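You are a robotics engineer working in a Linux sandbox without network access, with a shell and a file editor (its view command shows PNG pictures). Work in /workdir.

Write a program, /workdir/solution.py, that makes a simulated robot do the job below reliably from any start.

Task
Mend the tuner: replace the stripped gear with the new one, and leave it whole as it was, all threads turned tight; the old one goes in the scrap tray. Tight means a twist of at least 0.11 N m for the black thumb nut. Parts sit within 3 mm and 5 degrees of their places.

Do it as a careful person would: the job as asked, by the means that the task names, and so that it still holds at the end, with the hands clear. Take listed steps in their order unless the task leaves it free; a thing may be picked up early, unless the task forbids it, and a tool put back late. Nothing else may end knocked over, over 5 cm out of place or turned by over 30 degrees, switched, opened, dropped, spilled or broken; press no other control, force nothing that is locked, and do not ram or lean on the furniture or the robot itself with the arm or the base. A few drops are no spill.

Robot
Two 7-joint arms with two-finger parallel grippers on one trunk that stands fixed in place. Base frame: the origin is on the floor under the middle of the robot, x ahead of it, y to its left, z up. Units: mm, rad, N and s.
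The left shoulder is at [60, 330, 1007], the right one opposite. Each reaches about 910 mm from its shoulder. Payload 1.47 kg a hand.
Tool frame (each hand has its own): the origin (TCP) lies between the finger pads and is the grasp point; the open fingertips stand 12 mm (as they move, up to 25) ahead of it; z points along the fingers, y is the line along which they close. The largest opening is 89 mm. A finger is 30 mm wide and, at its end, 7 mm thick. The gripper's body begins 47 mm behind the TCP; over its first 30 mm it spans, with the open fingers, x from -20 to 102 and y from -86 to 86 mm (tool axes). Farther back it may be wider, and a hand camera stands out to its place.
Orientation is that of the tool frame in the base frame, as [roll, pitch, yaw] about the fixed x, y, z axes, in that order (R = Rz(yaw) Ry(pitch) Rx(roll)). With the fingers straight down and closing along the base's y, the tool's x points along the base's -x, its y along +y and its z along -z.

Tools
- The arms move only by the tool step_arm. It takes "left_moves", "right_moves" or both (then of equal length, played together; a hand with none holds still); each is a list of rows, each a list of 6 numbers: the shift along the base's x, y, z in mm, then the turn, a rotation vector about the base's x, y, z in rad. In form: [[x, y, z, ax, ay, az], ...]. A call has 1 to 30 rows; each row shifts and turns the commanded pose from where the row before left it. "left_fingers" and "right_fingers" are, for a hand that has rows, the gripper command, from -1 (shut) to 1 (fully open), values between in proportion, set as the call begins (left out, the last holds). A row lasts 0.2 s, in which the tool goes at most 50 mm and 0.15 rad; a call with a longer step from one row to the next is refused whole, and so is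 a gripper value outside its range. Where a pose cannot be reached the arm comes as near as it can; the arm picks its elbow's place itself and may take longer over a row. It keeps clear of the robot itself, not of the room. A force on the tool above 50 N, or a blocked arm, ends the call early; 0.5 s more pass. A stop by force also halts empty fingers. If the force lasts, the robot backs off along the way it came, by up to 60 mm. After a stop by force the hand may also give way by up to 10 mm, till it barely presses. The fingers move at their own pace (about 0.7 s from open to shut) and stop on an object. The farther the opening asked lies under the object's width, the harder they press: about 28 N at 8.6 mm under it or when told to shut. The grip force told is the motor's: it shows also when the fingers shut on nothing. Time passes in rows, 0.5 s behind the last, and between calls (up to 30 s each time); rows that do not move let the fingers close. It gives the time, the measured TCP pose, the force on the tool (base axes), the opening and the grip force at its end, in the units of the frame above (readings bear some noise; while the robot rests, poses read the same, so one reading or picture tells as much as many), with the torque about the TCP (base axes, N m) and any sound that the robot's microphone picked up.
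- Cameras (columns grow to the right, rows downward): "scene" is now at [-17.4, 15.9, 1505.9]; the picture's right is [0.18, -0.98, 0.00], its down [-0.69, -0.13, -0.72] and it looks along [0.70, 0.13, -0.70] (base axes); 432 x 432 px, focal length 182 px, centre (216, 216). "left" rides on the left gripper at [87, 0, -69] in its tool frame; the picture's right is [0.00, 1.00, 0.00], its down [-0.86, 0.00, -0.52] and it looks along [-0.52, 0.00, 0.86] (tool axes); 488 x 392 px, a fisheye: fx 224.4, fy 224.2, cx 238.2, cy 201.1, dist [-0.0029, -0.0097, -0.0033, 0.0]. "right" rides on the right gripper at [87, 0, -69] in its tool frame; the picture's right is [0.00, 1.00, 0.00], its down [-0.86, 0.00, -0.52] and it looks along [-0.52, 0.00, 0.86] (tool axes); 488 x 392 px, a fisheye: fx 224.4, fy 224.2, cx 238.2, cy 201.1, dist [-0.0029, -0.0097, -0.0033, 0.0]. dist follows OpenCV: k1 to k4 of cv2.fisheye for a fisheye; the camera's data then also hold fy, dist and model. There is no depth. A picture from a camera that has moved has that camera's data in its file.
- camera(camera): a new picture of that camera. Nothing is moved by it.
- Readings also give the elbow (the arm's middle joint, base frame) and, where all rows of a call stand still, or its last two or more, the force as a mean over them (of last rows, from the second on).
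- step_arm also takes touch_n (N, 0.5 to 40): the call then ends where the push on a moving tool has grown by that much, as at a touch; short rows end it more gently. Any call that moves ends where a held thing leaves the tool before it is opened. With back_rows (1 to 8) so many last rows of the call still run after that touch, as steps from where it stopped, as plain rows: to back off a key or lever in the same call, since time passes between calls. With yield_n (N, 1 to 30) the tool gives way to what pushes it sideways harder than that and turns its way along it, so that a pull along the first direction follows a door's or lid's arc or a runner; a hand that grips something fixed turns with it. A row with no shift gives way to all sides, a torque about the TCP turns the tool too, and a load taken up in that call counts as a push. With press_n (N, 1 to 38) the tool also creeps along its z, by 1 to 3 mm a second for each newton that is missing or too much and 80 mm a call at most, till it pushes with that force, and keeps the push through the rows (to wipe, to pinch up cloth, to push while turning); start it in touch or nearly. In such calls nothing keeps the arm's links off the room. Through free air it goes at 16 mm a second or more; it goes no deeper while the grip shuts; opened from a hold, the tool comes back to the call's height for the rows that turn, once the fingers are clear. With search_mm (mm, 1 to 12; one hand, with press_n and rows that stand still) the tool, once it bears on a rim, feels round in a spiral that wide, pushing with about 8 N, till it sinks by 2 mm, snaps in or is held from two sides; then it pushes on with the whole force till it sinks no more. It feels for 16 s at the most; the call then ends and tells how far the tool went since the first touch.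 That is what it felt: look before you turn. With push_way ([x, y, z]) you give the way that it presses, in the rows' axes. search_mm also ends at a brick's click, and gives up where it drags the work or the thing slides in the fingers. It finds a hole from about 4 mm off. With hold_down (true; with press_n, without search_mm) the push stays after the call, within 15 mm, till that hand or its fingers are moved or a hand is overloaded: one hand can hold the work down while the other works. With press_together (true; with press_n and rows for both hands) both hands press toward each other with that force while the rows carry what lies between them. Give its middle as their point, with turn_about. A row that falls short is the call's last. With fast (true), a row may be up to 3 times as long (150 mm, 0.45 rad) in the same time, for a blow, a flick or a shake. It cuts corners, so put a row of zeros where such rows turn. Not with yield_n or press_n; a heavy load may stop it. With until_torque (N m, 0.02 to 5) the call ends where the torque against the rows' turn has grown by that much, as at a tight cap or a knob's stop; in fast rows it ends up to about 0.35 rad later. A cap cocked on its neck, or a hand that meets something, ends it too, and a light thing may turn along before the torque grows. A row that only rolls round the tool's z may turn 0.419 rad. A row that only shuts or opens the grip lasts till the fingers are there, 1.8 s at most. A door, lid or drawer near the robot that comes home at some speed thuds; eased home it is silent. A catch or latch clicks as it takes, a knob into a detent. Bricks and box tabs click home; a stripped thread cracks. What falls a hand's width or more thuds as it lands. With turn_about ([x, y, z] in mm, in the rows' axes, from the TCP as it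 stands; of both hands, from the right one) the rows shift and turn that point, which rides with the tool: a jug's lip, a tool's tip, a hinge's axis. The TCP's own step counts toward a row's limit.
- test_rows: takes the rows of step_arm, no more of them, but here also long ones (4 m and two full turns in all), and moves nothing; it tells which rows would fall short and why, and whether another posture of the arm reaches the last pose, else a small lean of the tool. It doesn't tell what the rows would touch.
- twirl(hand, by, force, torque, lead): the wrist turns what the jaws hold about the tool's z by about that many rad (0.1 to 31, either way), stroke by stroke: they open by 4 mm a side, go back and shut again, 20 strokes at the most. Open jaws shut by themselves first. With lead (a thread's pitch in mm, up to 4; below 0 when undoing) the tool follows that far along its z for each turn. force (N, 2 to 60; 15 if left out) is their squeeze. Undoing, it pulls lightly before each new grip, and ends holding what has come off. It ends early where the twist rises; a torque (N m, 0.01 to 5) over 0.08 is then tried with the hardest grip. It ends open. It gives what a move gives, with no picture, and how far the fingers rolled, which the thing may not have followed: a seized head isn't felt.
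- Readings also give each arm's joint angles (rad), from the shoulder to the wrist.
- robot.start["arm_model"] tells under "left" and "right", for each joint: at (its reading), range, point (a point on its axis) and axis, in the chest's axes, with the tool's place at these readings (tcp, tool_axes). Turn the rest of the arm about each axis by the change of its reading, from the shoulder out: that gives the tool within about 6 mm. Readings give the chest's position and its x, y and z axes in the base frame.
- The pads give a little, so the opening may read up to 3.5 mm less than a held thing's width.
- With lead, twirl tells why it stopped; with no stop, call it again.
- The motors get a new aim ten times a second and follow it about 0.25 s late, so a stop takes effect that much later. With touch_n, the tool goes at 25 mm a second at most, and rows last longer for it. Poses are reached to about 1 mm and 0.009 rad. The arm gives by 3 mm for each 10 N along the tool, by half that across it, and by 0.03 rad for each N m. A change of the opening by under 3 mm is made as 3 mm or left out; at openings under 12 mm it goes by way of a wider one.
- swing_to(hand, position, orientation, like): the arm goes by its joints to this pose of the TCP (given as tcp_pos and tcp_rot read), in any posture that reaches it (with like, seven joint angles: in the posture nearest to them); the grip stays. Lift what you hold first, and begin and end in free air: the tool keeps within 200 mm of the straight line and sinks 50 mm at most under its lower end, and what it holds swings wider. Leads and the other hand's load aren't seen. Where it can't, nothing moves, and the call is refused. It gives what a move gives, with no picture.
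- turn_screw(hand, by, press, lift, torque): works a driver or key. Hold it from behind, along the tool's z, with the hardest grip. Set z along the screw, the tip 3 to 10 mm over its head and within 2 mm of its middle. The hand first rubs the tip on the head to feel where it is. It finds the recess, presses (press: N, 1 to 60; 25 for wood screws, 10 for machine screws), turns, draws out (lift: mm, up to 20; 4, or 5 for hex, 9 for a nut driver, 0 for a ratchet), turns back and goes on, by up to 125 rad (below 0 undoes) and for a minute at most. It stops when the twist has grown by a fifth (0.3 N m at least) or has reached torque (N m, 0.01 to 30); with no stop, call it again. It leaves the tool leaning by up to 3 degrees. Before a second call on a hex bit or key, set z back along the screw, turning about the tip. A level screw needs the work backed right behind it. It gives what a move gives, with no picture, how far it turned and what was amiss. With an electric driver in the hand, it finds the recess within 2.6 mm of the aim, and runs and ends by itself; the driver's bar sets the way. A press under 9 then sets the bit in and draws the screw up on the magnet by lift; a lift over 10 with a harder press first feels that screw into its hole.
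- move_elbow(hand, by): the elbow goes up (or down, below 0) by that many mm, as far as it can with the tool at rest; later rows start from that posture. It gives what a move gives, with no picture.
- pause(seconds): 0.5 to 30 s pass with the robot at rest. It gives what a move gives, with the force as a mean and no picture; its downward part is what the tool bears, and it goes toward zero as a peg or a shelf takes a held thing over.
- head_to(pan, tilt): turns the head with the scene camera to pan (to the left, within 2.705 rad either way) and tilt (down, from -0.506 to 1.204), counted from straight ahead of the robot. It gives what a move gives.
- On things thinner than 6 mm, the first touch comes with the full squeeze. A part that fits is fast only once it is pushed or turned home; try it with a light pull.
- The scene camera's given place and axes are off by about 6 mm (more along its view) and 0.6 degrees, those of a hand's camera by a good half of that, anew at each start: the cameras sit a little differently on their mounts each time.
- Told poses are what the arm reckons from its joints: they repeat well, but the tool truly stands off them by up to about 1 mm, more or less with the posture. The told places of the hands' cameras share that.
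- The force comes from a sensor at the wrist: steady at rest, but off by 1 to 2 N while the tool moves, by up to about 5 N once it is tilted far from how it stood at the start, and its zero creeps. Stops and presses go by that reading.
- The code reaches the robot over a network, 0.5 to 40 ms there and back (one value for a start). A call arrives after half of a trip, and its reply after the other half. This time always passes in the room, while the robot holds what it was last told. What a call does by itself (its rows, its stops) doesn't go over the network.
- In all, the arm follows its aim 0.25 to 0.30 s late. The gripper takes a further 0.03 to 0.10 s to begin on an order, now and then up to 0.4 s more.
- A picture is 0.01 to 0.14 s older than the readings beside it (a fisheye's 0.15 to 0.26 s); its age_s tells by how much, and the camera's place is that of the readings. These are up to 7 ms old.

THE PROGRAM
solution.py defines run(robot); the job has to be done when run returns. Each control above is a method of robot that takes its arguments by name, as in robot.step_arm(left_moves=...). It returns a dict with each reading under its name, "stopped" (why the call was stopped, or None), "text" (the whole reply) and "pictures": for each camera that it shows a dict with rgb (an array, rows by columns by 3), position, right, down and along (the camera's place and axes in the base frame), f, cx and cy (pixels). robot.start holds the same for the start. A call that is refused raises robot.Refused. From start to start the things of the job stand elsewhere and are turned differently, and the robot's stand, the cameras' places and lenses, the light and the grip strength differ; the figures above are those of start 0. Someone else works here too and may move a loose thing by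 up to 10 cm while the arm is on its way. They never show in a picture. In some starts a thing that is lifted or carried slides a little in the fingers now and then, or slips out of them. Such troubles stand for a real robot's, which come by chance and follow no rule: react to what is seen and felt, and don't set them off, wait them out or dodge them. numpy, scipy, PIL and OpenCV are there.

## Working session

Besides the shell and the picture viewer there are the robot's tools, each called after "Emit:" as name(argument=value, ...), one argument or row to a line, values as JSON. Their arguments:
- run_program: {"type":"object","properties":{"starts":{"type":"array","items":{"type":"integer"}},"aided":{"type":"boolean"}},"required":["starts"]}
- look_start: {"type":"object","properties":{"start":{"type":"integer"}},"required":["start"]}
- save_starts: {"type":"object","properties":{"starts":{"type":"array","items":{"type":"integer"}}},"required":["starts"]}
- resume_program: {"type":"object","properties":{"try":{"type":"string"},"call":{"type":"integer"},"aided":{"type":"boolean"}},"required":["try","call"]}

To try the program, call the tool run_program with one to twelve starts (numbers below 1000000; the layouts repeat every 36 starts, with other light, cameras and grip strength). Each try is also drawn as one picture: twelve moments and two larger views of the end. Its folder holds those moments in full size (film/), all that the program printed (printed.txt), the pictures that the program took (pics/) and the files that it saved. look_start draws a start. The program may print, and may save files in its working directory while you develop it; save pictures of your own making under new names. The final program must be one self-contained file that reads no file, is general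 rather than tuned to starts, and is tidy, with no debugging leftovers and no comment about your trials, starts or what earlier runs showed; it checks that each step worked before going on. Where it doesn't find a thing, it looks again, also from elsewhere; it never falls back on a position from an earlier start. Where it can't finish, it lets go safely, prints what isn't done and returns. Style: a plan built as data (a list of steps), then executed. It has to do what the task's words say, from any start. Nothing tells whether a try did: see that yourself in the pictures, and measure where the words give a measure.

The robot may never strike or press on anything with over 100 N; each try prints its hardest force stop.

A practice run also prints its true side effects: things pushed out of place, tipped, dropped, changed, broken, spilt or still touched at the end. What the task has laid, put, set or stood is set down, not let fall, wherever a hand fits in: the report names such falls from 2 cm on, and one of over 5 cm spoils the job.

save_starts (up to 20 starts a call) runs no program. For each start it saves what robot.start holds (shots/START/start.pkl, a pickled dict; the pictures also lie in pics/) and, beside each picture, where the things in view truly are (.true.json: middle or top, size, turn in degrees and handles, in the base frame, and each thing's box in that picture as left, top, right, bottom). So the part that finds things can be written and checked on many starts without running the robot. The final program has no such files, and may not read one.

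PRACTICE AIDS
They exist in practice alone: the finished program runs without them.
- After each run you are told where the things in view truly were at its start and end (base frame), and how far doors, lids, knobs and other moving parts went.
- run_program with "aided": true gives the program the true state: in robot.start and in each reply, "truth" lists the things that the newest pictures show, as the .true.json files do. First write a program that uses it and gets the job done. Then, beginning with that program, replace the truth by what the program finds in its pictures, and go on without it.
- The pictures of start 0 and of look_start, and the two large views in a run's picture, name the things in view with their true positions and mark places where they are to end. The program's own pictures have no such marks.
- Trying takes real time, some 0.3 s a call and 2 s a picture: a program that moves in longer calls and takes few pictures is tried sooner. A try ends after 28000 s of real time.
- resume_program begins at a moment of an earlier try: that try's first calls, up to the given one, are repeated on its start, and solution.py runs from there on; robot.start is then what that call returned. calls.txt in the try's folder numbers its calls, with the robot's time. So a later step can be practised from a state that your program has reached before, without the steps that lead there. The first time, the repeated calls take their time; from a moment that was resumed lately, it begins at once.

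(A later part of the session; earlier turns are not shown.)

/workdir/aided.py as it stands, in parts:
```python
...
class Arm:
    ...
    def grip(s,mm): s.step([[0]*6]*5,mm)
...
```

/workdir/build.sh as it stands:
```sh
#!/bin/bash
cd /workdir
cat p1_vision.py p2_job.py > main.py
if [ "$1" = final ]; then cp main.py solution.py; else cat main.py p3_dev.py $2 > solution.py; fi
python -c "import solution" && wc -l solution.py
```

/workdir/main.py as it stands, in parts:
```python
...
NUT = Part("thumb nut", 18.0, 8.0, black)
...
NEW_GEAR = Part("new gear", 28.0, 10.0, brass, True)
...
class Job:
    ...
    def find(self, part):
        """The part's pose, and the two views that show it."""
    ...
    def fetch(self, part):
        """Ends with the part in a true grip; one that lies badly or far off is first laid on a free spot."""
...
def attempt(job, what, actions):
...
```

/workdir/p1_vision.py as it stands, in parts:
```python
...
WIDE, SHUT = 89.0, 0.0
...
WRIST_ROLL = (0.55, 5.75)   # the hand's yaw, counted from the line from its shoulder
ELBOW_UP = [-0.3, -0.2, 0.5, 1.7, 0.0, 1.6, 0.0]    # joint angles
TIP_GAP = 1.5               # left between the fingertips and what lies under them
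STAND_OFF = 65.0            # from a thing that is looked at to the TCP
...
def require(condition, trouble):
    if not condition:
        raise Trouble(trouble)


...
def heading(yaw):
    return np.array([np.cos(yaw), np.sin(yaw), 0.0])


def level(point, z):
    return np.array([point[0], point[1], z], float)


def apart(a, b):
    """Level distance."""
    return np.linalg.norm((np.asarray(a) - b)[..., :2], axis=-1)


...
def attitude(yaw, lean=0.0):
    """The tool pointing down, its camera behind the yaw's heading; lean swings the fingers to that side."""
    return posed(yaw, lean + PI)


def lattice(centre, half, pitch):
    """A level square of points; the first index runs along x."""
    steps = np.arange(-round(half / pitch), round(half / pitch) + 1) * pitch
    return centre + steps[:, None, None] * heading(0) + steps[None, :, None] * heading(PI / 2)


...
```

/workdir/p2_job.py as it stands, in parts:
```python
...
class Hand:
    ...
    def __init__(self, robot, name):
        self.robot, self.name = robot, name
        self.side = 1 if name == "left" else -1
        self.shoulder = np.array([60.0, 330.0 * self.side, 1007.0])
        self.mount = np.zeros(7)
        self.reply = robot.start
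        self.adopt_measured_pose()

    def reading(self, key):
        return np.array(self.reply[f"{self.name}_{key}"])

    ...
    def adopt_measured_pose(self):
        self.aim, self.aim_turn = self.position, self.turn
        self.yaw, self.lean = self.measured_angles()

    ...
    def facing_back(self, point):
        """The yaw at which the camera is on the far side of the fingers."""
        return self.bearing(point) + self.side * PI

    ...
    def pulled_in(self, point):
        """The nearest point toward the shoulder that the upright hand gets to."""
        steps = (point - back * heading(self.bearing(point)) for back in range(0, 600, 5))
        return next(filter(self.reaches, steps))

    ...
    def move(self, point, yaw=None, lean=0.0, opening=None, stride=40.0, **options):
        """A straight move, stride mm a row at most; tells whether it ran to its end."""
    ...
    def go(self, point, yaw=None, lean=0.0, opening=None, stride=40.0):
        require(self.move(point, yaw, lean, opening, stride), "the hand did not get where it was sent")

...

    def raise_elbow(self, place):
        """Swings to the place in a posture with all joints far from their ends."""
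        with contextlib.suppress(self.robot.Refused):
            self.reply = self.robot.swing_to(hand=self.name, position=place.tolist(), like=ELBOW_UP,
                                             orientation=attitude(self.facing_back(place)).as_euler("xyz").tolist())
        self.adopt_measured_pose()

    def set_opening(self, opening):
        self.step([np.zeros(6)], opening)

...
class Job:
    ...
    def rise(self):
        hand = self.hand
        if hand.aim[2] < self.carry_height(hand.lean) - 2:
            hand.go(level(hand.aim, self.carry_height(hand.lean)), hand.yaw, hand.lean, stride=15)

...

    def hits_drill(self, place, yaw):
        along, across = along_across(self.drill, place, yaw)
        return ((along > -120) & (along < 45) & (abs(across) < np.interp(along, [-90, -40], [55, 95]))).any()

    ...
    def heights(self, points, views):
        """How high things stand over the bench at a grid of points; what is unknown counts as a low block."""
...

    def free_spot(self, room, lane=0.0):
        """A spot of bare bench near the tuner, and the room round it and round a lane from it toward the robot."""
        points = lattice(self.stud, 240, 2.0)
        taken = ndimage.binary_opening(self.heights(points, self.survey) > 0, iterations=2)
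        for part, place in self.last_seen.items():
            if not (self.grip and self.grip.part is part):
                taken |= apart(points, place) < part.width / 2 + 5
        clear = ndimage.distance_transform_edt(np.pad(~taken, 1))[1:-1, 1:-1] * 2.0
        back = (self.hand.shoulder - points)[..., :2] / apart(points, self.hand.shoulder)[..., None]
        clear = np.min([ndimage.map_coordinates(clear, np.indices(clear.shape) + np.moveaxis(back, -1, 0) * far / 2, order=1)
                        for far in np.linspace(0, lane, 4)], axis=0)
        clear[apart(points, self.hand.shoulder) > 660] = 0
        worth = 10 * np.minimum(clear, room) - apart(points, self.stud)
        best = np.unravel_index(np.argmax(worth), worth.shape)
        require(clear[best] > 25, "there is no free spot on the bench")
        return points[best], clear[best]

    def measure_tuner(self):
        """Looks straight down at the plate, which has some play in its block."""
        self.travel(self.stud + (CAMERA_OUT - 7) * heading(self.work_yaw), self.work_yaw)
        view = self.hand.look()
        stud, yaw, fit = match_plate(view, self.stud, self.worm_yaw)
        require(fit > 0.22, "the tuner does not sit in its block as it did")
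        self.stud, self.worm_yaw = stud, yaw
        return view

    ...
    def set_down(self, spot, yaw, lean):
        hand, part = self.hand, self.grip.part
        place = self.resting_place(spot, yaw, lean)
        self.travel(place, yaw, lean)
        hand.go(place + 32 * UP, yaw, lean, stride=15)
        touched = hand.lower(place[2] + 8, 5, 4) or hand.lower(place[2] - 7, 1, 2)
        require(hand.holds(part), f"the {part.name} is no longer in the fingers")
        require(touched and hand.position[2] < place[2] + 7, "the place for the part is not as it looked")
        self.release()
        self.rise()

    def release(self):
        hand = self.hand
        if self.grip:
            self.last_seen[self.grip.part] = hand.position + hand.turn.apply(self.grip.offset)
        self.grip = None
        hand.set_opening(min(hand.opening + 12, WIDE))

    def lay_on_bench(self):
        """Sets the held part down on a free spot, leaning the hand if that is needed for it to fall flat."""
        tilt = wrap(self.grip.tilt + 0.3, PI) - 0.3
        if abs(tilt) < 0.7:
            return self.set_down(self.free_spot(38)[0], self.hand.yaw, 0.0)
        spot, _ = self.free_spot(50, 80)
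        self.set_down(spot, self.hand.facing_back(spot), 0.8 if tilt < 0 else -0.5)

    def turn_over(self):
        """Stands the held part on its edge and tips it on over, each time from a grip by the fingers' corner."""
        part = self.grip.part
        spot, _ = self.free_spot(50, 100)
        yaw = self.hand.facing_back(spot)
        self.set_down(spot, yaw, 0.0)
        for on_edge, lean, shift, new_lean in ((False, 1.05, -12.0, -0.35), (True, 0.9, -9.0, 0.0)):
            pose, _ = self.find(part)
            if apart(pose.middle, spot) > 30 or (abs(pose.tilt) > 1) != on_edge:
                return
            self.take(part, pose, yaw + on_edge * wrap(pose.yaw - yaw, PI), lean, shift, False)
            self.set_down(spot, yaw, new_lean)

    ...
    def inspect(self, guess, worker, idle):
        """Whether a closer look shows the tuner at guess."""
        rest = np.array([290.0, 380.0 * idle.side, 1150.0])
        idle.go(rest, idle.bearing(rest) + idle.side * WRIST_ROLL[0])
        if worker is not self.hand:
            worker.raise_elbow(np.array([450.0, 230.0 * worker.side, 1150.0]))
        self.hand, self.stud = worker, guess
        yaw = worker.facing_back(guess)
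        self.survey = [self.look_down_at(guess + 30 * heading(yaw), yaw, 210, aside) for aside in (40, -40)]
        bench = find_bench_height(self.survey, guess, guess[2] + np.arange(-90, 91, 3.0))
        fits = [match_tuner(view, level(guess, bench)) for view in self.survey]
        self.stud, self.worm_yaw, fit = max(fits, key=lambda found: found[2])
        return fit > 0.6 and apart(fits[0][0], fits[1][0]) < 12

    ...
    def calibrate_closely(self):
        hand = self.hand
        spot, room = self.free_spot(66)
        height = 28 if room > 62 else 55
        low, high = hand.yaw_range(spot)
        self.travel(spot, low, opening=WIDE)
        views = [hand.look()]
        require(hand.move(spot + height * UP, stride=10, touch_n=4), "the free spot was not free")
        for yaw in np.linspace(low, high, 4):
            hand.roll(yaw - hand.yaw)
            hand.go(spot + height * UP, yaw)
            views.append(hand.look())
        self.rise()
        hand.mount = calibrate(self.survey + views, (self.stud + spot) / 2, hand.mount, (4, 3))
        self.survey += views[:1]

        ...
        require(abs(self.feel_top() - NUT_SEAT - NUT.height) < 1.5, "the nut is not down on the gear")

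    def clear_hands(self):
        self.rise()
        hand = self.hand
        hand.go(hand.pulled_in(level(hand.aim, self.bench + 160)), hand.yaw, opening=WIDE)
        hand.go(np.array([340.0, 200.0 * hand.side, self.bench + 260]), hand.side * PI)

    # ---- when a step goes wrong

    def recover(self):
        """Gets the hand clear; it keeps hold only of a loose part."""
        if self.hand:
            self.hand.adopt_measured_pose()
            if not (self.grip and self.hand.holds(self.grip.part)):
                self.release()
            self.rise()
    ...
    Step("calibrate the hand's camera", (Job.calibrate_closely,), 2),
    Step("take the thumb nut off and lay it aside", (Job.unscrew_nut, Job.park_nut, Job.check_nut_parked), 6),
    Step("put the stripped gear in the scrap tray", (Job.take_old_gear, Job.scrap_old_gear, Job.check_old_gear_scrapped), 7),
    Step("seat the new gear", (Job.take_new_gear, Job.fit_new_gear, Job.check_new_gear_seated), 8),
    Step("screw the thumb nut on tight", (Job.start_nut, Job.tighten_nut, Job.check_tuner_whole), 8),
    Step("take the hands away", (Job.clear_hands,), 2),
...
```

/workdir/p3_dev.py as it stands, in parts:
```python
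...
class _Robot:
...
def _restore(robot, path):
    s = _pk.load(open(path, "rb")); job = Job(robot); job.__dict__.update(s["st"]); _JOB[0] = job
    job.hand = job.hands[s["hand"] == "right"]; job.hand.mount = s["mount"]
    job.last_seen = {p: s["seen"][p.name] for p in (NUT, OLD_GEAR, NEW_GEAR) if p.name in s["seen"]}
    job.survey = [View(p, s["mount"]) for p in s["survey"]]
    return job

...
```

Emit:
resume_program(
  try="025_start14",
  call=224,
  aided=true,
)

```text
start 14: the program ran to its end; ended at 511 s after 115 calls; force stops 0; side effects: none; picture: runs/027_start14/film.png
truly, at the start (base frame, mm): new gear middle [658.0, 15.0, 865.0], turned -142.0 degrees; black thumb nut middle [566.0, 28.0, 914.0], turned -135.0 degrees; stripped gear middle [566.0, 28.0, 905.0], turned -135.0 degrees; scrap tray inside top [689.0, 122.0, 864.0], turned -157.0 degrees; drill switch middle [682.0, -201.0, 1249.0], turned to -12.0 degrees (shut -12.0, open 12.0); drill quill middle [721.0, -240.0, 1210.0], slid to -0.0 (shut 0.0, open 60.0); open gear tuner middle [541.0, 40.0, 893.0], turned -135.0 degrees; drill chuck middle [721.0, -240.0, 1137.0], turned to 0.0 degrees (shut 0.0, open 360.0); maple chip middle [530.0, -262.0, 864.0], turned -158.0 degrees
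truly, at the end (base frame, mm): new gear middle [566.0, 28.0, 905.0], turned -134.0 degrees; black thumb nut middle [566.0, 28.0, 914.0], turned 24.0 degrees; stripped gear middle [689.0, 122.0, 869.0], turned 153.0 degrees; scrap tray inside top [689.0, 122.0, 864.0], turned -157.0 degrees; open gear tuner middle [541.0, 39.0, 893.0], turned -134.0 degrees; scrap tray middle [689.0, 122.0, 871.0], turned -157.0 degrees; walnut chip middle [707.0, -49.0, 865.0], turned -146.0 degrees; maple chip middle [767.0, 25.0, 865.0], turned -116.0 degrees; maple heel block middle [778.0, -28.0, 875.0], turned -135.0 degrees; walnut heel block middle [810.0, -102.0, 875.0], turned -135.0 degrees; maple chip middle [530.0, -262.0, 864.0], turned -158.0 degrees; mahogany brace middle [857.0, 13.0, 869.0], turned -135.0 degrees; maple brace middle [893.0, 55.0, 869.0], turned -135.0 degrees; drill chuck middle [721.0, -240.0, 1137.0], turned to 0.0 degrees (shut 0.0, open 360.0); drill switch middle [682.0, -201.0, 1249.0], turned to -12.0 degrees (shut -12.0, open 12.0); drill quill middle [721.0, -240.0, 1210.0], slid to -0.0 (shut 0.0, open 60.0)
truly, parts that move: drill switch turns from -12 (shut) to 12 (open) degrees: -12 at the start, -12 to -12 on the way, -12 at the end; drill quill slides from 0 (shut) to 60 (open) mm: -0 at the start, -0 to -0 on the way, -0 at the end; drill chuck turns from 0 (shut) to 360 (open) degrees: 0 at the start, 0 to 0 on the way, 0 at the end; sander switch turns from -12 (shut) to 12 (open) degrees: -12 at the start, -12 to -12 on the way, -12 at the end
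left 2.673592653589793 [np.float64(0.010826976095347107), np.float64(5.210826976095347)] 17.7
0.05 [(0.14, True, -0.01), (0.16, True, -0.01), (0.18, True, -0.01), (0.2, True, 0.0), (0.23, False, 0.09)]
0.15 [(0.14, True, -0.06), (0.16, True, -0.03), (0.18, True, -0.03), (0.2, True, -0.03), (0.23, False, 0.08)]
0.4 [(0.14, True, -0.05), (0.16, True, -0.11), (0.18, True, -0.01), (0.2, True, -0.05), (0.23, False, 0.11)]
undo [0.02, 0.02, 0.13, 0.12, 0.17, 0.18, 0.18, 0.18, 0.18, 0.16, 0.12, 0.11, 0.11, 0.11, 0.08, 0.07, 0.07, 0.06, 0.03, 0.03, 0.02, 0.06, 0.07, 0.11, 0.12, 0.14, 0.15, 0.21, 0.18, 0.16]
[]
```

```bash
cd /workdir && python - <<'E'
import glob,re
for r in sorted(glob.glob('runs/0[12]*_start*')):
    try: L=open(r+'/log.txt').read().split('\n')
    except: continue
    o=[]
    for l in L:
        m=re.search(r'v\d+ (\w+)/\w+ tcp.*open (\S+).*HELD \[(.*?)\] tilt (\S+)',l)
        if m:
            x=[float(a) for a in m.group(3).split()]; o.append(f"{m.group(1)[:2]}{'N' if float(m.group(2))<22 else 'G'}({x[0]:.0f},{x[2]:.0f}{'' if m.group(4)=='0' else ',T'+m.group(4)})")
        if 'slipped' in l: o.append('SLIP')
    if o: print(r[5:],' '.join(o))
E
```

```text
015_start16 loG(-5,22,T1) scG(-6,21,T12) loG(-5,22) scG(-6,22,T12) loG(-6,21,T1) scG(-6,21,T12) loG(-6,22)
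015_start3 SLIP
020_start10 SLIP taG(-1,24,T22) SLIP taG(-3,21) loG(-3,21) scG(-4,21,T6)
020_start16 loG(-5,20,T1) scG(-5,20,T9)
020_start17 loG(-3,21) scG(-4,21,T9) loG(-3,21) scG(-4,21,T9) loG(-4,21) scG(-4,22,T8) loG(-4,21) scG(-5,21,T9)
020_start3 loG(-4,21) scG(-5,21) loG(-5,21) scG(-5,21) loG(-4,20) scG(-4,21) loG(-4,21) scG(-5,20) loG(-5,21) scG(-5,21) loG(-5,21) scG(-5,21)
020_start31 loG(-4,21,T1) scG(-5,21,T1) loG(-4,21) scG(-5,21) loG(-4,21) scG(-5,21) loG(-4,21) scG(-5,22) loG(-4,21) scG(-5,21) loG(-4,20) scG(-4,21)
020_start7 loG(-5,21) scG(-5,21,T3)
021_start10 loG(-4,22) scG(-4,22,T5) taG(-4,22) SLIP taG(-4,22) meG(-3,21) loG(-4,21,T1) taN(1,23) meN(1,23) loN(0,23)
021_start16 loG(-4,21) scG(-4,21,T8) taG(-6,21) meG(-5,21) loG(-6,21) taN(-0,22) meN(0,22) loN(0,22)
021_start17 loG(-5,22) scG(-5,21,T5) taG(-5,21) meG(-5,21,T1) loG(-5,21) taG(-3,21) meG(-4,20) loG(-3,20)
021_start3 loG(-4,21) scG(-5,21) taG(-5,21) meG(-5,21,T1) loG(-5,21) taN(1,22) meN(1,22) loN(0,22)
021_start31 loG(-5,20) scG(-5,21) taG(-3,21) meG(-3,22) loG(-3,21) taN(-1,22) meN(-0,21) loN(-1,21)
021_start7 loG(-5,20) scG(-5,21,T3) taG(-4,20) meG(-3,21) loG(-4,20) taN(-0,21) meN(-1,21) loN(-0,22)
022_start1 scG(-4,20,T17) taG(-6,21) loG(-6,21,T1) taN(-1,22) loN(-1,21)
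022_start11 scG(-3,20,T14) taG(-4,20) loG(-4,20) taN(0,21) loN(-0,21)
022_start17 scG(-3,21,T9) taG(-5,21) loG(-5,22) taN(-0,22) loN(-1,23)
022_start20 scG(-2,21,T6) SLIP taG(-4,21,T1) loG(-4,21) taN(1,22) loN(1,22)
022_start24 scG(-4,21) taG(-6,22) loG(-6,21) taN(-2,22) loN(-2,22)
022_start26 scG(-3,20,T23) taG(-5,21) loG(-4,21) taN(-1,21) loN(-1,21)
022_start8 SLIP scG(-7,21,T180)
022_start9 scG(-3,20,T3) taG(-5,20) loG(-6,20) taN(0,21) loN(0,22,T1)
025_start14 scG(-4,21) taG(-6,22) loG(-6,21) taN(0,22) loN(0,22)
025_start19 SLIP taG(-3,21) scG(-3,21) taG(-5,21) loG(-5,21) taN(-1,22) loN(-0,22)
025_start29 scG(-4,21,T12) taG(-6,21) loG(-5,21) taN(-1,22) loN(-1,22)
025_start33 scG(-4,22,T20) taG(-6,22) loG(-6,23) taN(-1,23) loN(-0,23)
025_start34 scG(-5,23,T12) taG(-5,21) loG(-5,21) taN(-0,23) loN(-2,22)
025_start8 scG(-3,20) taG(-5,20) loG(-5,20) taN(-1,22) loN(-0,22)
```

```bash
cd /workdir && ls runs/025_*/*.pk | tr '\n' ' '; cat > x1.py <<'E'

import glob
def _auto(robot):
    for p in glob.glob("/workdir/runs/025_*/state*.pk"):
        l = open(p.rsplit("/", 1)[0] + "/calls.txt").read().split("\n")[int(p[-6:-3]) - 1].split()
        if abs(float(l[1]) - robot.start["clock"]) < 0.11: print(p); return p
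def run(robot):
    r = _Robot(robot); job = _restore(r, _auto(robot))
    for part in (NEW_GEAR, NUT, NEW_GEAR, NUT):
        if not attempt(job, "turn " + part.name, (lambda j: j.fetch(part), Job.turn_over)):
            attempt(job, "recover", (Job.recover,))
    attempt(job, "see", (lambda j: j.find(NUT), lambda j: j.find(NEW_GEAR)))
E
./build.sh dev x1.py
```

```text
runs/025_start14/state041.pk runs/025_start14/state106.pk runs/025_start14/state127.pk runs/025_start14/state152.pk runs/025_start19/state039.pk runs/025_start19/state104.pk runs/025_start19/state115.pk runs/025_start19/state149.pk runs/025_start19/state190.pk runs/025_start29/state039.pk runs/025_start29/state104.pk runs/025_start29/state125.pk runs/025_start29/state136.pk runs/025_start29/state167.pk runs/025_start33/state039.pk runs/025_start33/state172.pk runs/025_start33/state193.pk runs/025_start33/state218.pk runs/025_start34/state039.pk runs/025_start34/state104.pk runs/025_start34/state125.pk runs/025_start34/state150.pk runs/025_start8/state039.pk runs/025_start8/state105.pk runs/025_start8/state126.pk runs/025_start8/state167.pk 1491 solution.py
```

Emit:
resume_program(
  try="025_start14",
  call=127,
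  aided=true,
)

```text
start 14: the program ran to its end; ended at 325 s after 71 calls; force stops 0; side effects: none; picture: runs/028_start14/film.png
truly, at the start (base frame, mm): new gear middle [658.0, 15.0, 865.0], turned -142.0 degrees; black thumb nut middle [566.0, 28.0, 914.0], turned -135.0 degrees; stripped gear middle [566.0, 28.0, 905.0], turned -135.0 degrees; scrap tray inside top [689.0, 122.0, 864.0], turned -157.0 degrees; drill switch middle [682.0, -201.0, 1249.0], turned to -12.0 degrees (shut -12.0, open 12.0); drill quill middle [721.0, -240.0, 1210.0], slid to -0.0 (shut 0.0, open 60.0); open gear tuner middle [541.0, 40.0, 893.0], turned -135.0 degrees; drill chuck middle [721.0, -240.0, 1137.0], turned to 0.0 degrees (shut 0.0, open 360.0); maple chip middle [530.0, -262.0, 864.0], turned -158.0 degrees
truly, at the end (base frame, mm): new gear middle [494.0, -46.0, 865.0], turned 141.0 degrees; black thumb nut middle [631.0, -80.0, 864.0], turned -22.0 degrees; stripped gear middle [689.0, 122.0, 869.0], turned 153.0 degrees; scrap tray inside top [689.0, 122.0, 864.0], turned -157.0 degrees; open gear tuner middle [541.0, 39.0, 893.0], turned -134.0 degrees; scrap tray middle [689.0, 122.0, 871.0], turned -157.0 degrees; walnut chip middle [707.0, -49.0, 865.0], turned -146.0 degrees; maple chip middle [530.0, -262.0, 864.0], turned -158.0 degrees; maple chip middle [767.0, 25.0, 865.0], turned -116.0 degrees; maple heel block middle [778.0, -28.0, 875.0], turned -135.0 degrees; walnut heel block middle [810.0, -102.0, 875.0], turned -135.0 degrees; mahogany brace middle [857.0, 13.0, 869.0], turned -135.0 degrees; drill chuck middle [721.0, -240.0, 1137.0], turned to 0.0 degrees (shut 0.0, open 360.0); drill feed lever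 middle [670.0, -303.0, 1306.0], turned to -0.0 degrees (shut 0.0, open 100.0); drill switch middle [682.0, -201.0, 1249.0], turned to -12.0 degrees (shut -12.0, open 12.0); maple brace middle [893.0, 55.0, 869.0], turned -135.0 degrees
truly, parts that move: drill switch turns from -12 (shut) to 12 (open) degrees: -12 at the start, -12 to -12 on the way, -12 at the end; drill quill slides from 0 (shut) to 60 (open) mm: -0 at the start, -0 to -0 on the way, -0 at the end; drill chuck turns from 0 (shut) to 360 (open) degrees: 0 at the start, 0 to 0 on the way, 0 at the end; sander switch turns from -12 (shut) to 12 (open) degrees: -12 at the start, -12 to -12 on the way, -12 at the end; beige wood slides from 0 (shut) to 15 (open) mm: 0 at the start, 0 to 0 on the way, 0 at the end; beige wood slides from 0 (shut) to 4 (open) mm: 0 at the start, 0 to 0 on the way, 0 at the end; drill feed lever turns from 0 (shut) to 100 (open) degrees: -0 at the start, -0 to -0 on the way, -0 at the end
/workdir/runs/025_start14/state127.pk
turn new gear: the hand did not get where it was sent
turn thumb nut: the part slipped out of the fingers
turn new gear: the part slipped out of the fingers
turn thumb nut: the thumb nut has moved
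```

```bash
cd /workdir; python dig.py runs/028_start14 "==== turn" | cut -c1-250; grep -h "SHORT\|free_spot" runs/028_start14/log.txt | cut -c1-250
```

```text
 0.0 #0 ==== turn new gear
 220.8 #2 v1 look_down_at tcp [603. 70. 950.5] yaw 2.9 open 88.4 q [ 0.0 0.5 -0.2] {new: ([658, 15, 865], -142, 0), nut: ([601, -49, 864], -5, 0), old: ([689, 122, 869], 153, 0), tray: ([689, 122, 864], -157, None), tune
 222.3 find_part (v1, v2) new gear -> [657.82 15.84 865.6 ] yaw 37.4 fit 0.60]
 222.3 choose_grip new gear [657.82 15.84 865.6 ] yaw 37.4 fit 0.60] (v1, v2) -> (3.79, 0.00, -4.50, True)
 227.3 fit_flat (v3) new gear -> [658.99 15.54 865.6 ] yaw 37.6 fit 0.68]
 230.9 #10 v4 take tcp [662.4 18.1 886.5] yaw 3.7 open 27.6 q [ 0.2 0.3 -0.2] HELD [-5.3 -0.2 21.5 ] tilt 0 twist 0.9
 230.9 fit_flat (v4) new gear -> [659.43 14.58 865.6 ] yaw 37.2 fit 0.54]
 230.9 seen_in_hand v4 20.90 -> ([-4.49 0.99 20.9 ], 0.00)
 242.8 #15 STOP the force on the tool ([496.7, -49.2, 886.1], [0.6, 0.4, 0.4], [-0.07, 0.06, 0.0])
 248.2 #19 v5 look_down_at tcp [538.2 14.5 950. ] yaw 1.4 open 88.4 q [-0.0 0.8 -0.3] {new: ([493, -46, 865], 140, 0)}
 249.8 find_part (v5, v6) new gear -> [492.85 -45.43 865.6 ] yaw 49.4 fit 0.65]
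 256.7 SHORT [484.3 -37.9 908.9] got [485.3 -36.2 940.4] yaw 2.4 -> 2.4 got 2.4 lean 1.0 got 1.0 [ 0.9 0.0 -0.2 2.2 3.0 0.2 -3.0] [ 113.9 276.9 1295.1]
 256.7 TROUBLE the hand did not get where it was sent @ turn_over/take/go
 256.7 #23 ==== recover
 259.2 #25 ==== turn thumb nut
 265.6 find_part (v7, v8) thumb nut -> [600.83 -49.12 864.6 ] yaw 2.4 fit 0.80]
 265.6 find_part (v7, v8) thumb nut -> [592.87 -10.88 887.68] yaw -3.2 fit 0.19]
 265.6 find_part (v7, v8) thumb nut -> [581.08 -24. 886.9 ] yaw -5.7 fit 0.24]
 265.6 choose_grip thumb nut [600.83 -49.12 864.6 ] yaw 2.4 fit 0.80] (v7, v8) -> (3.81, 0.00, 0.00, True)
 272.3 fit_flat (v9) thumb nut -> [602.1 -48.39 864.6 ] yaw -0.2 fit 0.80]
 275.4 #35 v10 take tcp [602.1 -48.4 885.6] yaw 3.8 open 17.7 q [ 1.2 -1.1 0.9] HELD [-1.2 -0.2 21.6 ] tilt 0 twist -43.3
 275.4 fit_flat (v10) thumb nut -> [602.23 -49.16 864.6 ] yaw 1.7 fit 0.59]
 275.4 seen_in_hand v10 21.00 -> ([-0.37 0.67 21. ], -0.00)
 279.1 #37 STOP the held thing left the tool; the commanded pose is now the measured one ([550.7, -68.5, 951.3], [0.9, 0.9, 0.3], [-0.13, 0.12, 0.0])
 279.1 TROUBLE the part slipped out of the fingers @ turn_over/set_down/travel/go/_mv2/move/<genexpr>/step
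 279.1 #37 ==== recover
 280.1 #38 ==== turn new gear
 283.8 #40 v11 look_down_at tcp [538. 16.1 951.7] yaw 1.4 open 88.9 q [ 1.3 -1.0 0.5] {nut: ([572, -58, 864], -23, 0)}
 285.3 find_part (v11, v12) new gear -> [492.73 -45.61 865.6 ] yaw 49.7 fit 0.64]
 285.3 choose_grip new gear [492.73 -45.61 865.6 ] yaw 49.7 fit 0.64] (v11, v12) -> (4.01, 0.00, -4.50, True)
 293.0 fit_flat (v13) new gear -> [493.64 -45.27 865.6 ] yaw 49.5 fit 0.70]
 296.3 #48 v14 take tcp [496.7 -41.8 886. ] yaw 4.0 open 27.6 q [ 1.6 -1.3 0.9] HELD [-5.6 -0.1 20.9] tilt 0 twist 0.3
 296.3 fit_flat (v14) new gear -> [494.44 -45.57 865.6 ] yaw 49.2 fit 0.59]
 296.3 seen_in_hand v14 20.38 -> ([-4.4 0.69 20.38], -0.01)
 298.7 #49 STOP the held thing left the tool; the commanded pose is now the measured one ([497.2, -41.5, 950.3], [0.5, 0.7, -0.1], [-0.1, 0.09, -0.01])
 298.7 TROUBLE the part slipped out of the fingers @ <lambda>/fetch/pick_up/take/rise/go/_mv2/move/<genexpr>/step
 298.7 #49 ==== recover
 299.6 #50 ==== turn thumb nut
 302.0 #52 v15 look_down_at tcp [483.8 -31.4 950.7] yaw 3.1 open 88.9 q [ 1.7 -1.3 0.7] {new: ([494, -46, 865], 141, 0)}
 303.5 find_part (v15, v16) thumb nut -> [572.66 -58.63 864.6 ] yaw 1.1 fit 0.85]
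 303.5 choose_grip thumb nut [572.66 -58.63 864.6 ] yaw 1.1 fit 0.85] (v15, v16) -> (4.73, 0.00, 0.00, True)
 308.5 #57 v17 take tcp [573.5 -58.1 908. ] yaw 4.7 open 31.7 q [ 1.3 -1.3 1.0] {nut: ([631, -80, 864], -22, 0)}
 308.5 fit_flat (v17) thumb nut -> [579.78 -51.43 864.6 ] yaw -4.2 fit 0.29]
 308.5 TROUBLE the thumb nut has moved @ <lambda>/fetch/pick_up/take
 308.5 #57 ==== recover
 311.1 #59 ==== see
 315.4 find_part (v19, v18) thumb nut -> [571.82 -22.87 864.6 ] yaw -1.2 fit 0.20]
 320.7 find_part (v20, v21) thumb nut -> [631.52 -80.9 864.6 ] yaw -3.2 fit 0.87]
 324.9 find_part (v22, v23) new gear -> [494.28 -45.54 865.6 ] yaw 49.4 fit 0.62]
 233.5 free_spot  50 100 -> ([492.2  -47.03 860.6 ], 50.91)
 256.7 SHORT [484.32 -37.99 908.92] got [485.3 -36.2 940.4] yaw 2.42 -> 2.42 got 2.42 lean 1.05 got 1.05 [ 0.91  0.08 -0.2   2.21  3.05  0.2  -3.04] [ 113.9  276.9 1295.1]
 277.5 free_spot  50 100 -> ([ 456.2  -105.03  860.6 ], 50.22)
```

```bash
cd /workdir && for s in 29 33 34 19; do echo "start $s"; grep -h " q \[" runs/025_start$s/log.txt | sed 's/.*v\([0-9]*\) \([a-z_]*\)\/.*tcp \[\([^]]*\)\] yaw \([^ ]*\).* q \[\([^]]*\)\].*/\1 \3 y\4 q \5/; s/\.[0-9]* / /; s/\.[0-9]* / /; s/\.[0-9]* / /; s/  */ /g' | awk 'NR>2' | tr '\n' ';' | cut -c1-1800; echo; done
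```

```text
start 29
3 481 -107 1054 y-2.57 q -0.13 0.61 0.01;4 438 -39 1054 y-2.57 q -0.04 0.69 0.01;5 533 -5 1032 y-4.10 q 0.19 0.53 -0.19;6 533 -5 1032 y-1.00 q -0.15 1.04 -0.45;7 532 -5 978 y0.00 q -0.27 1.21 -0.63;8 593 -93 950 y-5.33 q 0.2 0.26 -0.11;9 593 -93 888 y-5.33 q 0.21 0.24 -0.12;10 594 -92 888 y-3.60 q -0.02 0.53 -0.29;11 594 -93 889 y-1.87 q -0.26 0.86 -0.52;12 593 -93 888 y-0.13 q -0.42 1.14 -0.76;13 473 -63 950 y-2.35 q -0.42 1.04 -0.16;14 512 -37 950 y-2.92 q -0.17 0.85 -0.29;15 530 -116 950 y-2.92 q -0.34 0.83 -0.2 ;16 577 17 970 y-2.55 q 0.06 0.81 -0.48;17 473 -63 950 y-2.35 q -0.41 1.03 -0.16;18 661 71 954 y-2.55 q 0.25 0.71 -0.59;19 584 69 950 y-2.56 q 0.27 0.73 -0.52;20 628 2 950 y-2.56 q 0.13 0.75 -0.54;21 474 -65 950 y-2.34 q -0.42 1.04 -0.16;22 420 -94 950 y-0.57 q -0.45 0.98 0.2 ;23 377 -162 950 y-0.57 q -0.35 0.76 0.38;24 342 -86 908 y-2.23 q -0.63 1.19 0.77;25 475 -65 950 y-2.34 q -1.27 1.59 0.65;26 415 -91 950 y-0.55 q -0.65 1.15 0.32;27 373 -158 950 y-0.55 q -0.47 0.86 0.46;28 411 -118 950 y-0.54 q -0.58 1.03 0.35;29 451 -50 950 y-0.54 q -0.64 1.33 -0.24;30 377 -46 908 y-2.17 q -0.71 1.36 0.47;31 377 -46 885 y-2.17 q -0.8 1.47 0.47;32 533 -5 950 y-2.34 q -1.7 2.01 0.6 ;33 474 -65 950 y-2.34 q -1.29 1.7 0.47;34 511 -39 950 y-2.92 q -1.5 1.79 0.67;35 529 -116 950 y-2.92 q -1.55 1.73 0.62;36 583 -63 908 y-2.50 q -1.86 2.03 0.7 ;37 584 -63 885 y-2.50 q -1.87 2.05 0.73;38 529 -7 950 y-2.34 q -1.67 1.98 0.6 ;39 475 -65 950 y-2.34 q -1.29 1.7 0.49;

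start 33
3 529 -91 1077 y-2.59 q -0.07 0.62 -0.12;4 488 -22 1077 y-2.59 q 0.04 0.67 -0.13;5 603 -1 1038 y-4.16 q 0.35 0.36 -0.21;6 603 -2 1037 y-1.06 q 0.12 0.87 -0.55;7 603 -2 984 y-0.06 q -0.01 1. -0.65;8 519 -96 951 y-5.28 q 0.27 0.22 -0.04;9 519 -95 889 y-5.28 q 0.28 0.21 -0.07;10 519 -95 889 y-3.54 q 0.06 0.44 -0.13;11 518 -95 889 y-1.81 q -0.12 0.64 -0.21;12 519 -95 889 y-0.08 q -0.38 0.94 -0.37;13 544 -65 951 y-2.35 q -0.02 0.6 -0.2 ;14 586 -99 951 y-3.20 q 0.04 0.45 -0.18;15 591 -19 950 y-3.20 q 0.18 0.48 -0.26;16 630 6 971 y-2.61 q 0.26 0.53 -0.37;17 543 -64 951 y-2.36 q -0.06 0.65 -0.23;18 716 56 958 y-2.61 q 0.29 0.51 -0.46;19 642 59 953 y-2.62 q 0.36 0.49 -0.39;20 683 -9 952 y-2.62 q 0.25 0.47 -0.37;21 544 -65 951 y-2.36 q -0.07 0.66 -0.23;22 511 -104 951 y-0.49 q -0.45 0.97 -0.2 ;23 473 -175 951 y-0.49 q -0.59 0.92 0.12;24 431 -106 910 y-1.77 q -0.76 1.27 0.2 ;25 431 -105 886 y-1.77 q -0.87 1.4 0.09;26 604 -6 950 y-2.36 q 0. 0.85 -0.55;27 543 -65 950 y-2.36 q -0.3 0.95 -0.38;28 592 -21 951 y-3.20 q 0.06 0.66 -0.37;29 587 -100 951 y-3.20 q -0.16 0.71 -0.31;30 654 -64 908 y-2.19 q -0.05 0.79 -0.57;31 655 -63 886 y-2.19 q -0.05 0.77 -0.58;32 601 -8 951 y-2.35 q 0.03 0.78 -0.48;33 544 -65 952 y-2.35 q -0.18 0.81 -0.3 ;

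start 34
3 517 -185 1019 y-2.75 q -0.19 0.5 0. ;4 486 -111 1019 y-2.75 q -0.1 0.58 0. ;5 600 -149 1036 y-4.38 q 0.02 0.38 -0.13;6 600 -149 1036 y-1.28 q -0.33 0.87 -0.34;7 599 -149 980 y-0.28 q -0.48 1.05 -0.47;8 513 -233 950 y-5.54 q -0.11 0.32 0. ;9 513 -233 888 y-5.54 q -0.1 0.31 -0.03;10 514 -233 888 y-3.81 q -0.15 0.36 -0.04;11 514 -233 888 y-2.07 q -0.21 0.42 -0.04;12 515 -233 889 y-0.34 q -0.41 0.62 -0.07;13 543 -206 951 y-2.36 q -0.26 0.53 -0.07;14 587 -242 950 y-3.18 q -0.17 0.37 -0.1 ;15 590 -162 951 y-3.18 q -0.04 0.41 -0.14;16 627 -59 970 y-2.70 q 0.11 0.51 -0.3 ;17 543 -206 950 y-2.35 q -0.28 0.56 -0.08;18 720 -13 955 y-2.69 q 0.27 0.41 -0.35;19 693 -84 950 y-2.47 q 0.16 0.47 -0.35;20 643 -22 951 y-2.47 q 0.21 0.49 -0.34;21 543 -205 950 y-2.36 q -0.25 0.53 -0.07;22 496 -229 950 y-0.72 q -0.29 0.5 0.04;23 443 -289 950 y-0.72 q -0.4 0.47 0.16;24 421 -213 909 y-2.01 q -0.51 0.79 0.29;25 421 -213 886 y-2.01 q -0.56 0.85 0.27;26 603 -146 950 y-2.35 q -0.35 0.85 -0.39;27 544 -206 949 y-2.36 q -0.61 0.91 -0.16;28 591 -163 950 y-3.18 q -0.28 0.68 -0.25;29 588 -243 951 y-3.18 q -0.41 0.64 -0.18;30 654 -206 907 y-2.21 q -0.34 0.73 -0.44;31 656 -205 886 y-2.21 q -0.35 0.74 -0.48;32 600 -149 951 y-2.36 q -0.32 0.79 -0.35;33 543 -206 951 y-2.36 q -0.32 0.59 -0.09;

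start 19
3 576 -53 1068 y-2.58 q 0.07 0.61 -0.26;4 533 13 1069 y-2.58 q 0.2 0.63 -0.27;5 615 18 1038 y-4.14 q 0.45 0.29 -0.21;6 615 18 1039 y-1.04 q 0.3 0.72 -0.53;7 632 28 984 y-0.04 q 0.28 0.79 -0.63;8 620 -102 949 y-5.36 q 0.33 0.07 -0.03;9 620 -102 888 y-5.36 q 0.34 0.06 -0.03;10 619 -101 887 y-3.63 q 0.1 0.37 -0.21;11 619 -102 888 y-1.90 q -0.13 0.67 -0.41;12 619 -102 888 y-0.16 q -0.32 0.98 -0.65;13 578 -28 950 y-2.34 q 0.05 0.64 -0.33;14 669 -105 950 y-1.05 q -0.07 0.73 -0.49;15 600 -144 949 y-1.05 q -0.35 0.85 -0.39;16 416 -113 970 y-2.60 q -0.39 0.87 0.23;17 579 -29 950 y-2.36 q -0.09 0.84 -0.46;18 412 -115 970 y-2.59 q -0.39 0.86 0.26;19 579 -29 950 y-2.35 q -0.09 0.85 -0.47;20 589 -64 949 y-0.71 q -0.34 1.15 -0.67;21 536 -124 950 y-0.71 q -0.73 1.36 -0.57;22 579 -90 950 y-0.70 q -0.44 1.18 -0.65;23 631 -29 950 y-0.70 q -0.08 1.02 -0.72;24 559 -16 908 y-2.58 q -0.07 0.81 -0.45;25 557 -17 885 y-2.58 q -0.07 0.79 -0.47;26 497 -64 949 y-2.60 q -0.33 0.95 -0.23;27 569 -77 949 y-0.71 q -0.4 1.13 -0.59;28 518 -137 950 y-0.71 q -0.83 1.38 -0.44;29 579 -30 949 y-2.36 q -0.07 0.82 -0.44;30 620 -65 950 y-3.70 q 0.08 0.52 -0.29;31 658 0 949 y-3.70 q 0.32 0.45 -0.36;32 700 -58 909 y-2.13 q 0.08 0.69 -0.54;33 641 14 950 y-3.91 q 0.33 0.44 -0.33;34 585 -43 950 y-3.91 q 0.12 0.49 -0.24;35 656 -56 908 y-0.54 q -0.1 0.94 -0.7 ;36 655 -56 885 y-0.54 q -0.1 0.92 -0.72;37 640 31 949 y-2.34 q 0.29 0.66 -0.53;38 579 -30 949 y-2.35 q -0.04 0.76 -0.4 ;39 670 -104 949 y-1.05 q -0.13 0.87 -0.61;40 601 -144 949 y-1.05 q -0.44 0.99 -0.48;41 603 -67 907 y-2.50 q -0.06 0.68 -0.4 ;42 603 -67 885 y-2.50 q -0.06 0.66 -0.41;43 636 26 950 y-2.36 q 0.27 0.64 -0.49;44 579 -29 950 y-2.36 q 0.01 0.69 -0.36;
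```

```bash
cd /workdir && python - <<'E'
v=open('p1_vision.py').read(); j=open('p2_job.py').read()
def rep(s,a,b):
    assert s.count(a)==1,(s.count(a),a); return s.replace(a,b)
v=rep(v,"ELBOW_UP = [-0.3, -0.2, 0.5, 1.7, 0.0, 1.6, 0.0]    # joint angles\n","HOME = np.array([360.0, 200.0, 1140.0])     # of the left hand; the right one's is opposite\nELBOW_UP = [0.0, -0.5, 0.2, 2.0, 0.0, 1.6, 0.0]     # joint angles at home\n")
open('p1_vision.py','w').write(v)
a=j.index("    def raise_elbow("); b=j.index("    def set_opening(")
j=j[:a]+'''    def raise_elbow(self):
        """Swings to its home in a posture from which all joints have room."""
        turn = attitude(self.facing_back(self.home)).as_euler("xyz")
        with contextlib.suppress(self.robot.Refused):
            self.reply = self.robot.swing_to(hand=self.name, position=self.home.tolist(), orientation=turn.tolist(), like=ELBOW_UP)
        self.adopt_measured_pose()

'''+j[b:]
j=rep(j,"        self.mount = np.zeros(7)\n","        self.home = HOME * [1, self.side, 1]\n        self.mount = np.zeros(7)\n")
j=rep(j,"worker.raise_elbow(np.array([450.0, 230.0 * worker.side, 1150.0]))","worker.raise_elbow()")
a=j.index("    def clear_hands("); b=j.index("    # ---- when a step goes wrong")
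j=j[:a]+'''    def clear_hands(self):
        self.go_home()
        self.hand.go(self.hand.home, opening=WIDE)

'''+j[b:]
j=rep(j,'''    def hits_drill(''','''    def go_home(self):
        hand = self.hand
        self.rise()
        hand.move(hand.pulled_in(level(hand.aim, self.bench + 160)))
        hand.move(hand.home, hand.facing_back(hand.home))

    def straighten_arm(self):
        """Some ways leave the arm twisted, with a joint near its end."""
        if (abs(self.hand.reading("joint angles")[[0, 2, 4]]) > [1.3, 1.8, 1.6]).any():
            self.go_home()
            self.hand.raise_elbow()

    def hits_drill(''')
j=rep(j,'''                self.release()
            self.rise()
''','''                self.release()
            self.rise()
            self.straighten_arm()
''')
a=j.index("    def free_spot("); b=j.index("    def measure_tuner(")
j=j[:a]+'''    def free_spot(self, room, lane=0.0):
        """A spot of bare bench near the tuner, the room round it, and a yaw along which a lane beside it is as free.

        The lane is for a leaning hand. It runs aslant of the arm, which keeps the wrist bent.
        """
        hand = self.hand
        points = lattice(self.stud, 240, 2.0)
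        taken = ndimage.binary_opening(self.heights(points, self.survey) > 0, iterations=2)
        for part, place in self.last_seen.items():
            if not (self.grip and self.grip.part is part):
                taken |= apart(points, place) < part.width / 2 + 5
        clear = ndimage.distance_transform_edt(np.pad(~taken, 1))[1:-1, 1:-1] * 2.0
        spots = []
        for yaw in hand.facing_back(self.stud) + np.array([-1.3, -0.9, 0.9, 1.3]):
            free = np.min([ndimage.shift(clear, -heading(yaw)[:2] * far / 2, order=1) for far in np.linspace(0, lane, 4)], axis=0)
            worth = 10 * np.minimum(free, room) * (apart(points, hand.shoulder) < 650) - apart(points, self.stud)
            best = np.unravel_index(np.argmax(worth), worth.shape)
            spots.append((worth[best], points[best], free[best], yaw))
        _, spot, free, yaw = max(spots, key=lambda found: found[0])
        require(free > 25, "there is no free spot on the bench")
        return spot, free, yaw

'''+j[b:]
j=rep(j,'''        spot, _ = self.free_spot(50, 80)
        self.set_down(spot, self.hand.facing_back(spot), 0.8 if tilt < 0 else -0.5)
''','''        spot, _, yaw = self.free_spot(50, 80)
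        self.set_down(spot, yaw, 0.8 if tilt < 0 else -0.5)
''')
j=rep(j,'''        spot, _ = self.free_spot(50, 100)
        yaw = self.hand.facing_back(spot)
''','''        spot, _, yaw = self.free_spot(50, 100)
''')
j=rep(j,"spot, room = self.free_spot(66)","spot, room, _ = self.free_spot(66)")
j=rep(j,'(Job.take_old_gear, Job.scrap_old_gear, Job.check_old_gear_scrapped), 7)','\n         (Job.straighten_arm, Job.take_old_gear, Job.scrap_old_gear, Job.check_old_gear_scrapped), 10)')
j=rep(j,'(Job.take_new_gear, Job.fit_new_gear, Job.check_new_gear_seated), 8)','\n         (Job.straighten_arm, Job.take_new_gear, Job.fit_new_gear, Job.check_new_gear_seated), 10)')
j=rep(j,'(Job.start_nut, Job.tighten_nut, Job.check_tuner_whole), 8)','\n         (Job.straighten_arm, Job.start_nut, Job.tighten_nut, Job.check_tuner_whole), 10)')
j=rep(j,'(Job.unscrew_nut, Job.park_nut, Job.check_nut_parked), 6)','\n         (Job.unscrew_nut, Job.park_nut, Job.check_nut_parked), 8)')
j=j.replace('", \n','",\n')
open('p2_job.py','w').write(j)
E
sed -i 's/    for part in (NEW_GEAR, NUT, NEW_GEAR, NUT):/    for part in (NEW_GEAR, NUT, NEW_GEAR, NUT):\n      for _ in range(3):/; s/^        if not attempt(job, "turn " + part.name, (lambda j: j.fetch(part), Job.turn_over)):/        if attempt(job, "turn " + part.name, (lambda j: j.fetch(part), Job.turn_over)): break\n        else:/' x1.py; cat x1.py | tail -9; ./build.sh dev x1.py
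```

```text
        if abs(float(l[1]) - robot.start["clock"]) < 0.11: print(p); return p
def run(robot):
    r = _Robot(robot); job = _restore(r, _auto(robot))
    for part in (NEW_GEAR, NUT, NEW_GEAR, NUT):
      for _ in range(3):
        if attempt(job, "turn " + part.name, (lambda j: j.fetch(part), Job.turn_over)): break
        else:
            attempt(job, "recover", (Job.recover,))
    attempt(job, "see", (lambda j: j.find(NUT), lambda j: j.find(NEW_GEAR)))
1514 solution.py
```

Emit:
resume_program(
  try="025_start14",
  call=127,
  aided=true,
)

```text
start 14: the program ran to its end; ended at 690 s after 286 calls; force stops 0; side effects: none; picture: runs/029_start14/film.png
truly, at the start (base frame, mm): new gear middle [658.0, 15.0, 865.0], turned -142.0 degrees; black thumb nut middle [566.0, 28.0, 914.0], turned -135.0 degrees; stripped gear middle [566.0, 28.0, 905.0], turned -135.0 degrees; scrap tray inside top [689.0, 122.0, 864.0], turned -157.0 degrees; drill switch middle [682.0, -201.0, 1249.0], turned to -12.0 degrees (shut -12.0, open 12.0); drill quill middle [721.0, -240.0, 1210.0], slid to -0.0 (shut 0.0, open 60.0); open gear tuner middle [541.0, 40.0, 893.0], turned -135.0 degrees; drill chuck middle [721.0, -240.0, 1137.0], turned to 0.0 degrees (shut 0.0, open 360.0); maple chip middle [530.0, -262.0, 864.0], turned -158.0 degrees
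truly, at the end (base frame, mm): new gear middle [510.0, -39.0, 865.0], turned 10.0 degrees; black thumb nut middle [456.0, 23.0, 864.0], turned 10.0 degrees; stripped gear middle [689.0, 122.0, 869.0], turned 153.0 degrees; scrap tray inside top [689.0, 122.0, 864.0], turned -157.0 degrees; open gear tuner middle [541.0, 39.0, 893.0], turned -134.0 degrees; maple chip middle [530.0, -262.0, 864.0], turned -158.0 degrees; walnut chip middle [707.0, -49.0, 865.0], turned -146.0 degrees; maple heel block middle [778.0, -28.0, 875.0], turned -135.0 degrees; maple chip middle [767.0, 25.0, 865.0], turned -116.0 degrees; beige wood middle [810.0, -102.0, 883.0], slid to 0.0 (shut 0.0, open 15.0); walnut heel block middle [810.0, -102.0, 875.0], turned -135.0 degrees; scrap tray middle [689.0, 122.0, 871.0], turned -157.0 degrees; drill chuck middle [721.0, -240.0, 1137.0], turned to 0.0 degrees (shut 0.0, open 360.0); drill quill middle [721.0, -240.0, 1210.0], slid to -0.0 (shut 0.0, open 60.0); drill switch middle [682.0, -201.0, 1249.0], turned to -12.0 degrees (shut -12.0, open 12.0); mahogany brace middle [857.0, 13.0, 869.0], turned -135.0 degrees
truly, parts that move: drill switch turns from -12 (shut) to 12 (open) degrees: -12 at the start, -12 to -12 on the way, -12 at the end; drill quill slides from 0 (shut) to 60 (open) mm: -0 at the start, -0 to -0 on the way, -0 at the end; drill chuck turns from 0 (shut) to 360 (open) degrees: 0 at the start, 0 to 0 on the way, 0 at the end; beige wood slides from 0 (shut) to 4 (open) mm: 0 at the start, 0 to 0 on the way, 0 at the end; drill feed lever turns from 0 (shut) to 100 (open) degrees: -0 at the start, -0 to -0 on the way, -0 at the end; sander switch turns from -12 (shut) to 12 (open) degrees: -12 at the start,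 -12 to -12 on the way, -12 at the end; beige wood slides from 0 (shut) to 15 (open) mm: 0 at the start, 0 to 0 on the way, 0 at the end
/workdir/runs/025_start14/state127.pk
turn new gear: the part slipped out of the fingers
turn new gear: the part slipped out of the fingers
turn new gear: the part slipped out of the fingers
turn thumb nut: the thumb nut has moved
turn new gear: the fingers met something on their way down
turn new gear: the fingers met something on their way down
turn new gear: the fingers met something on their way down
```

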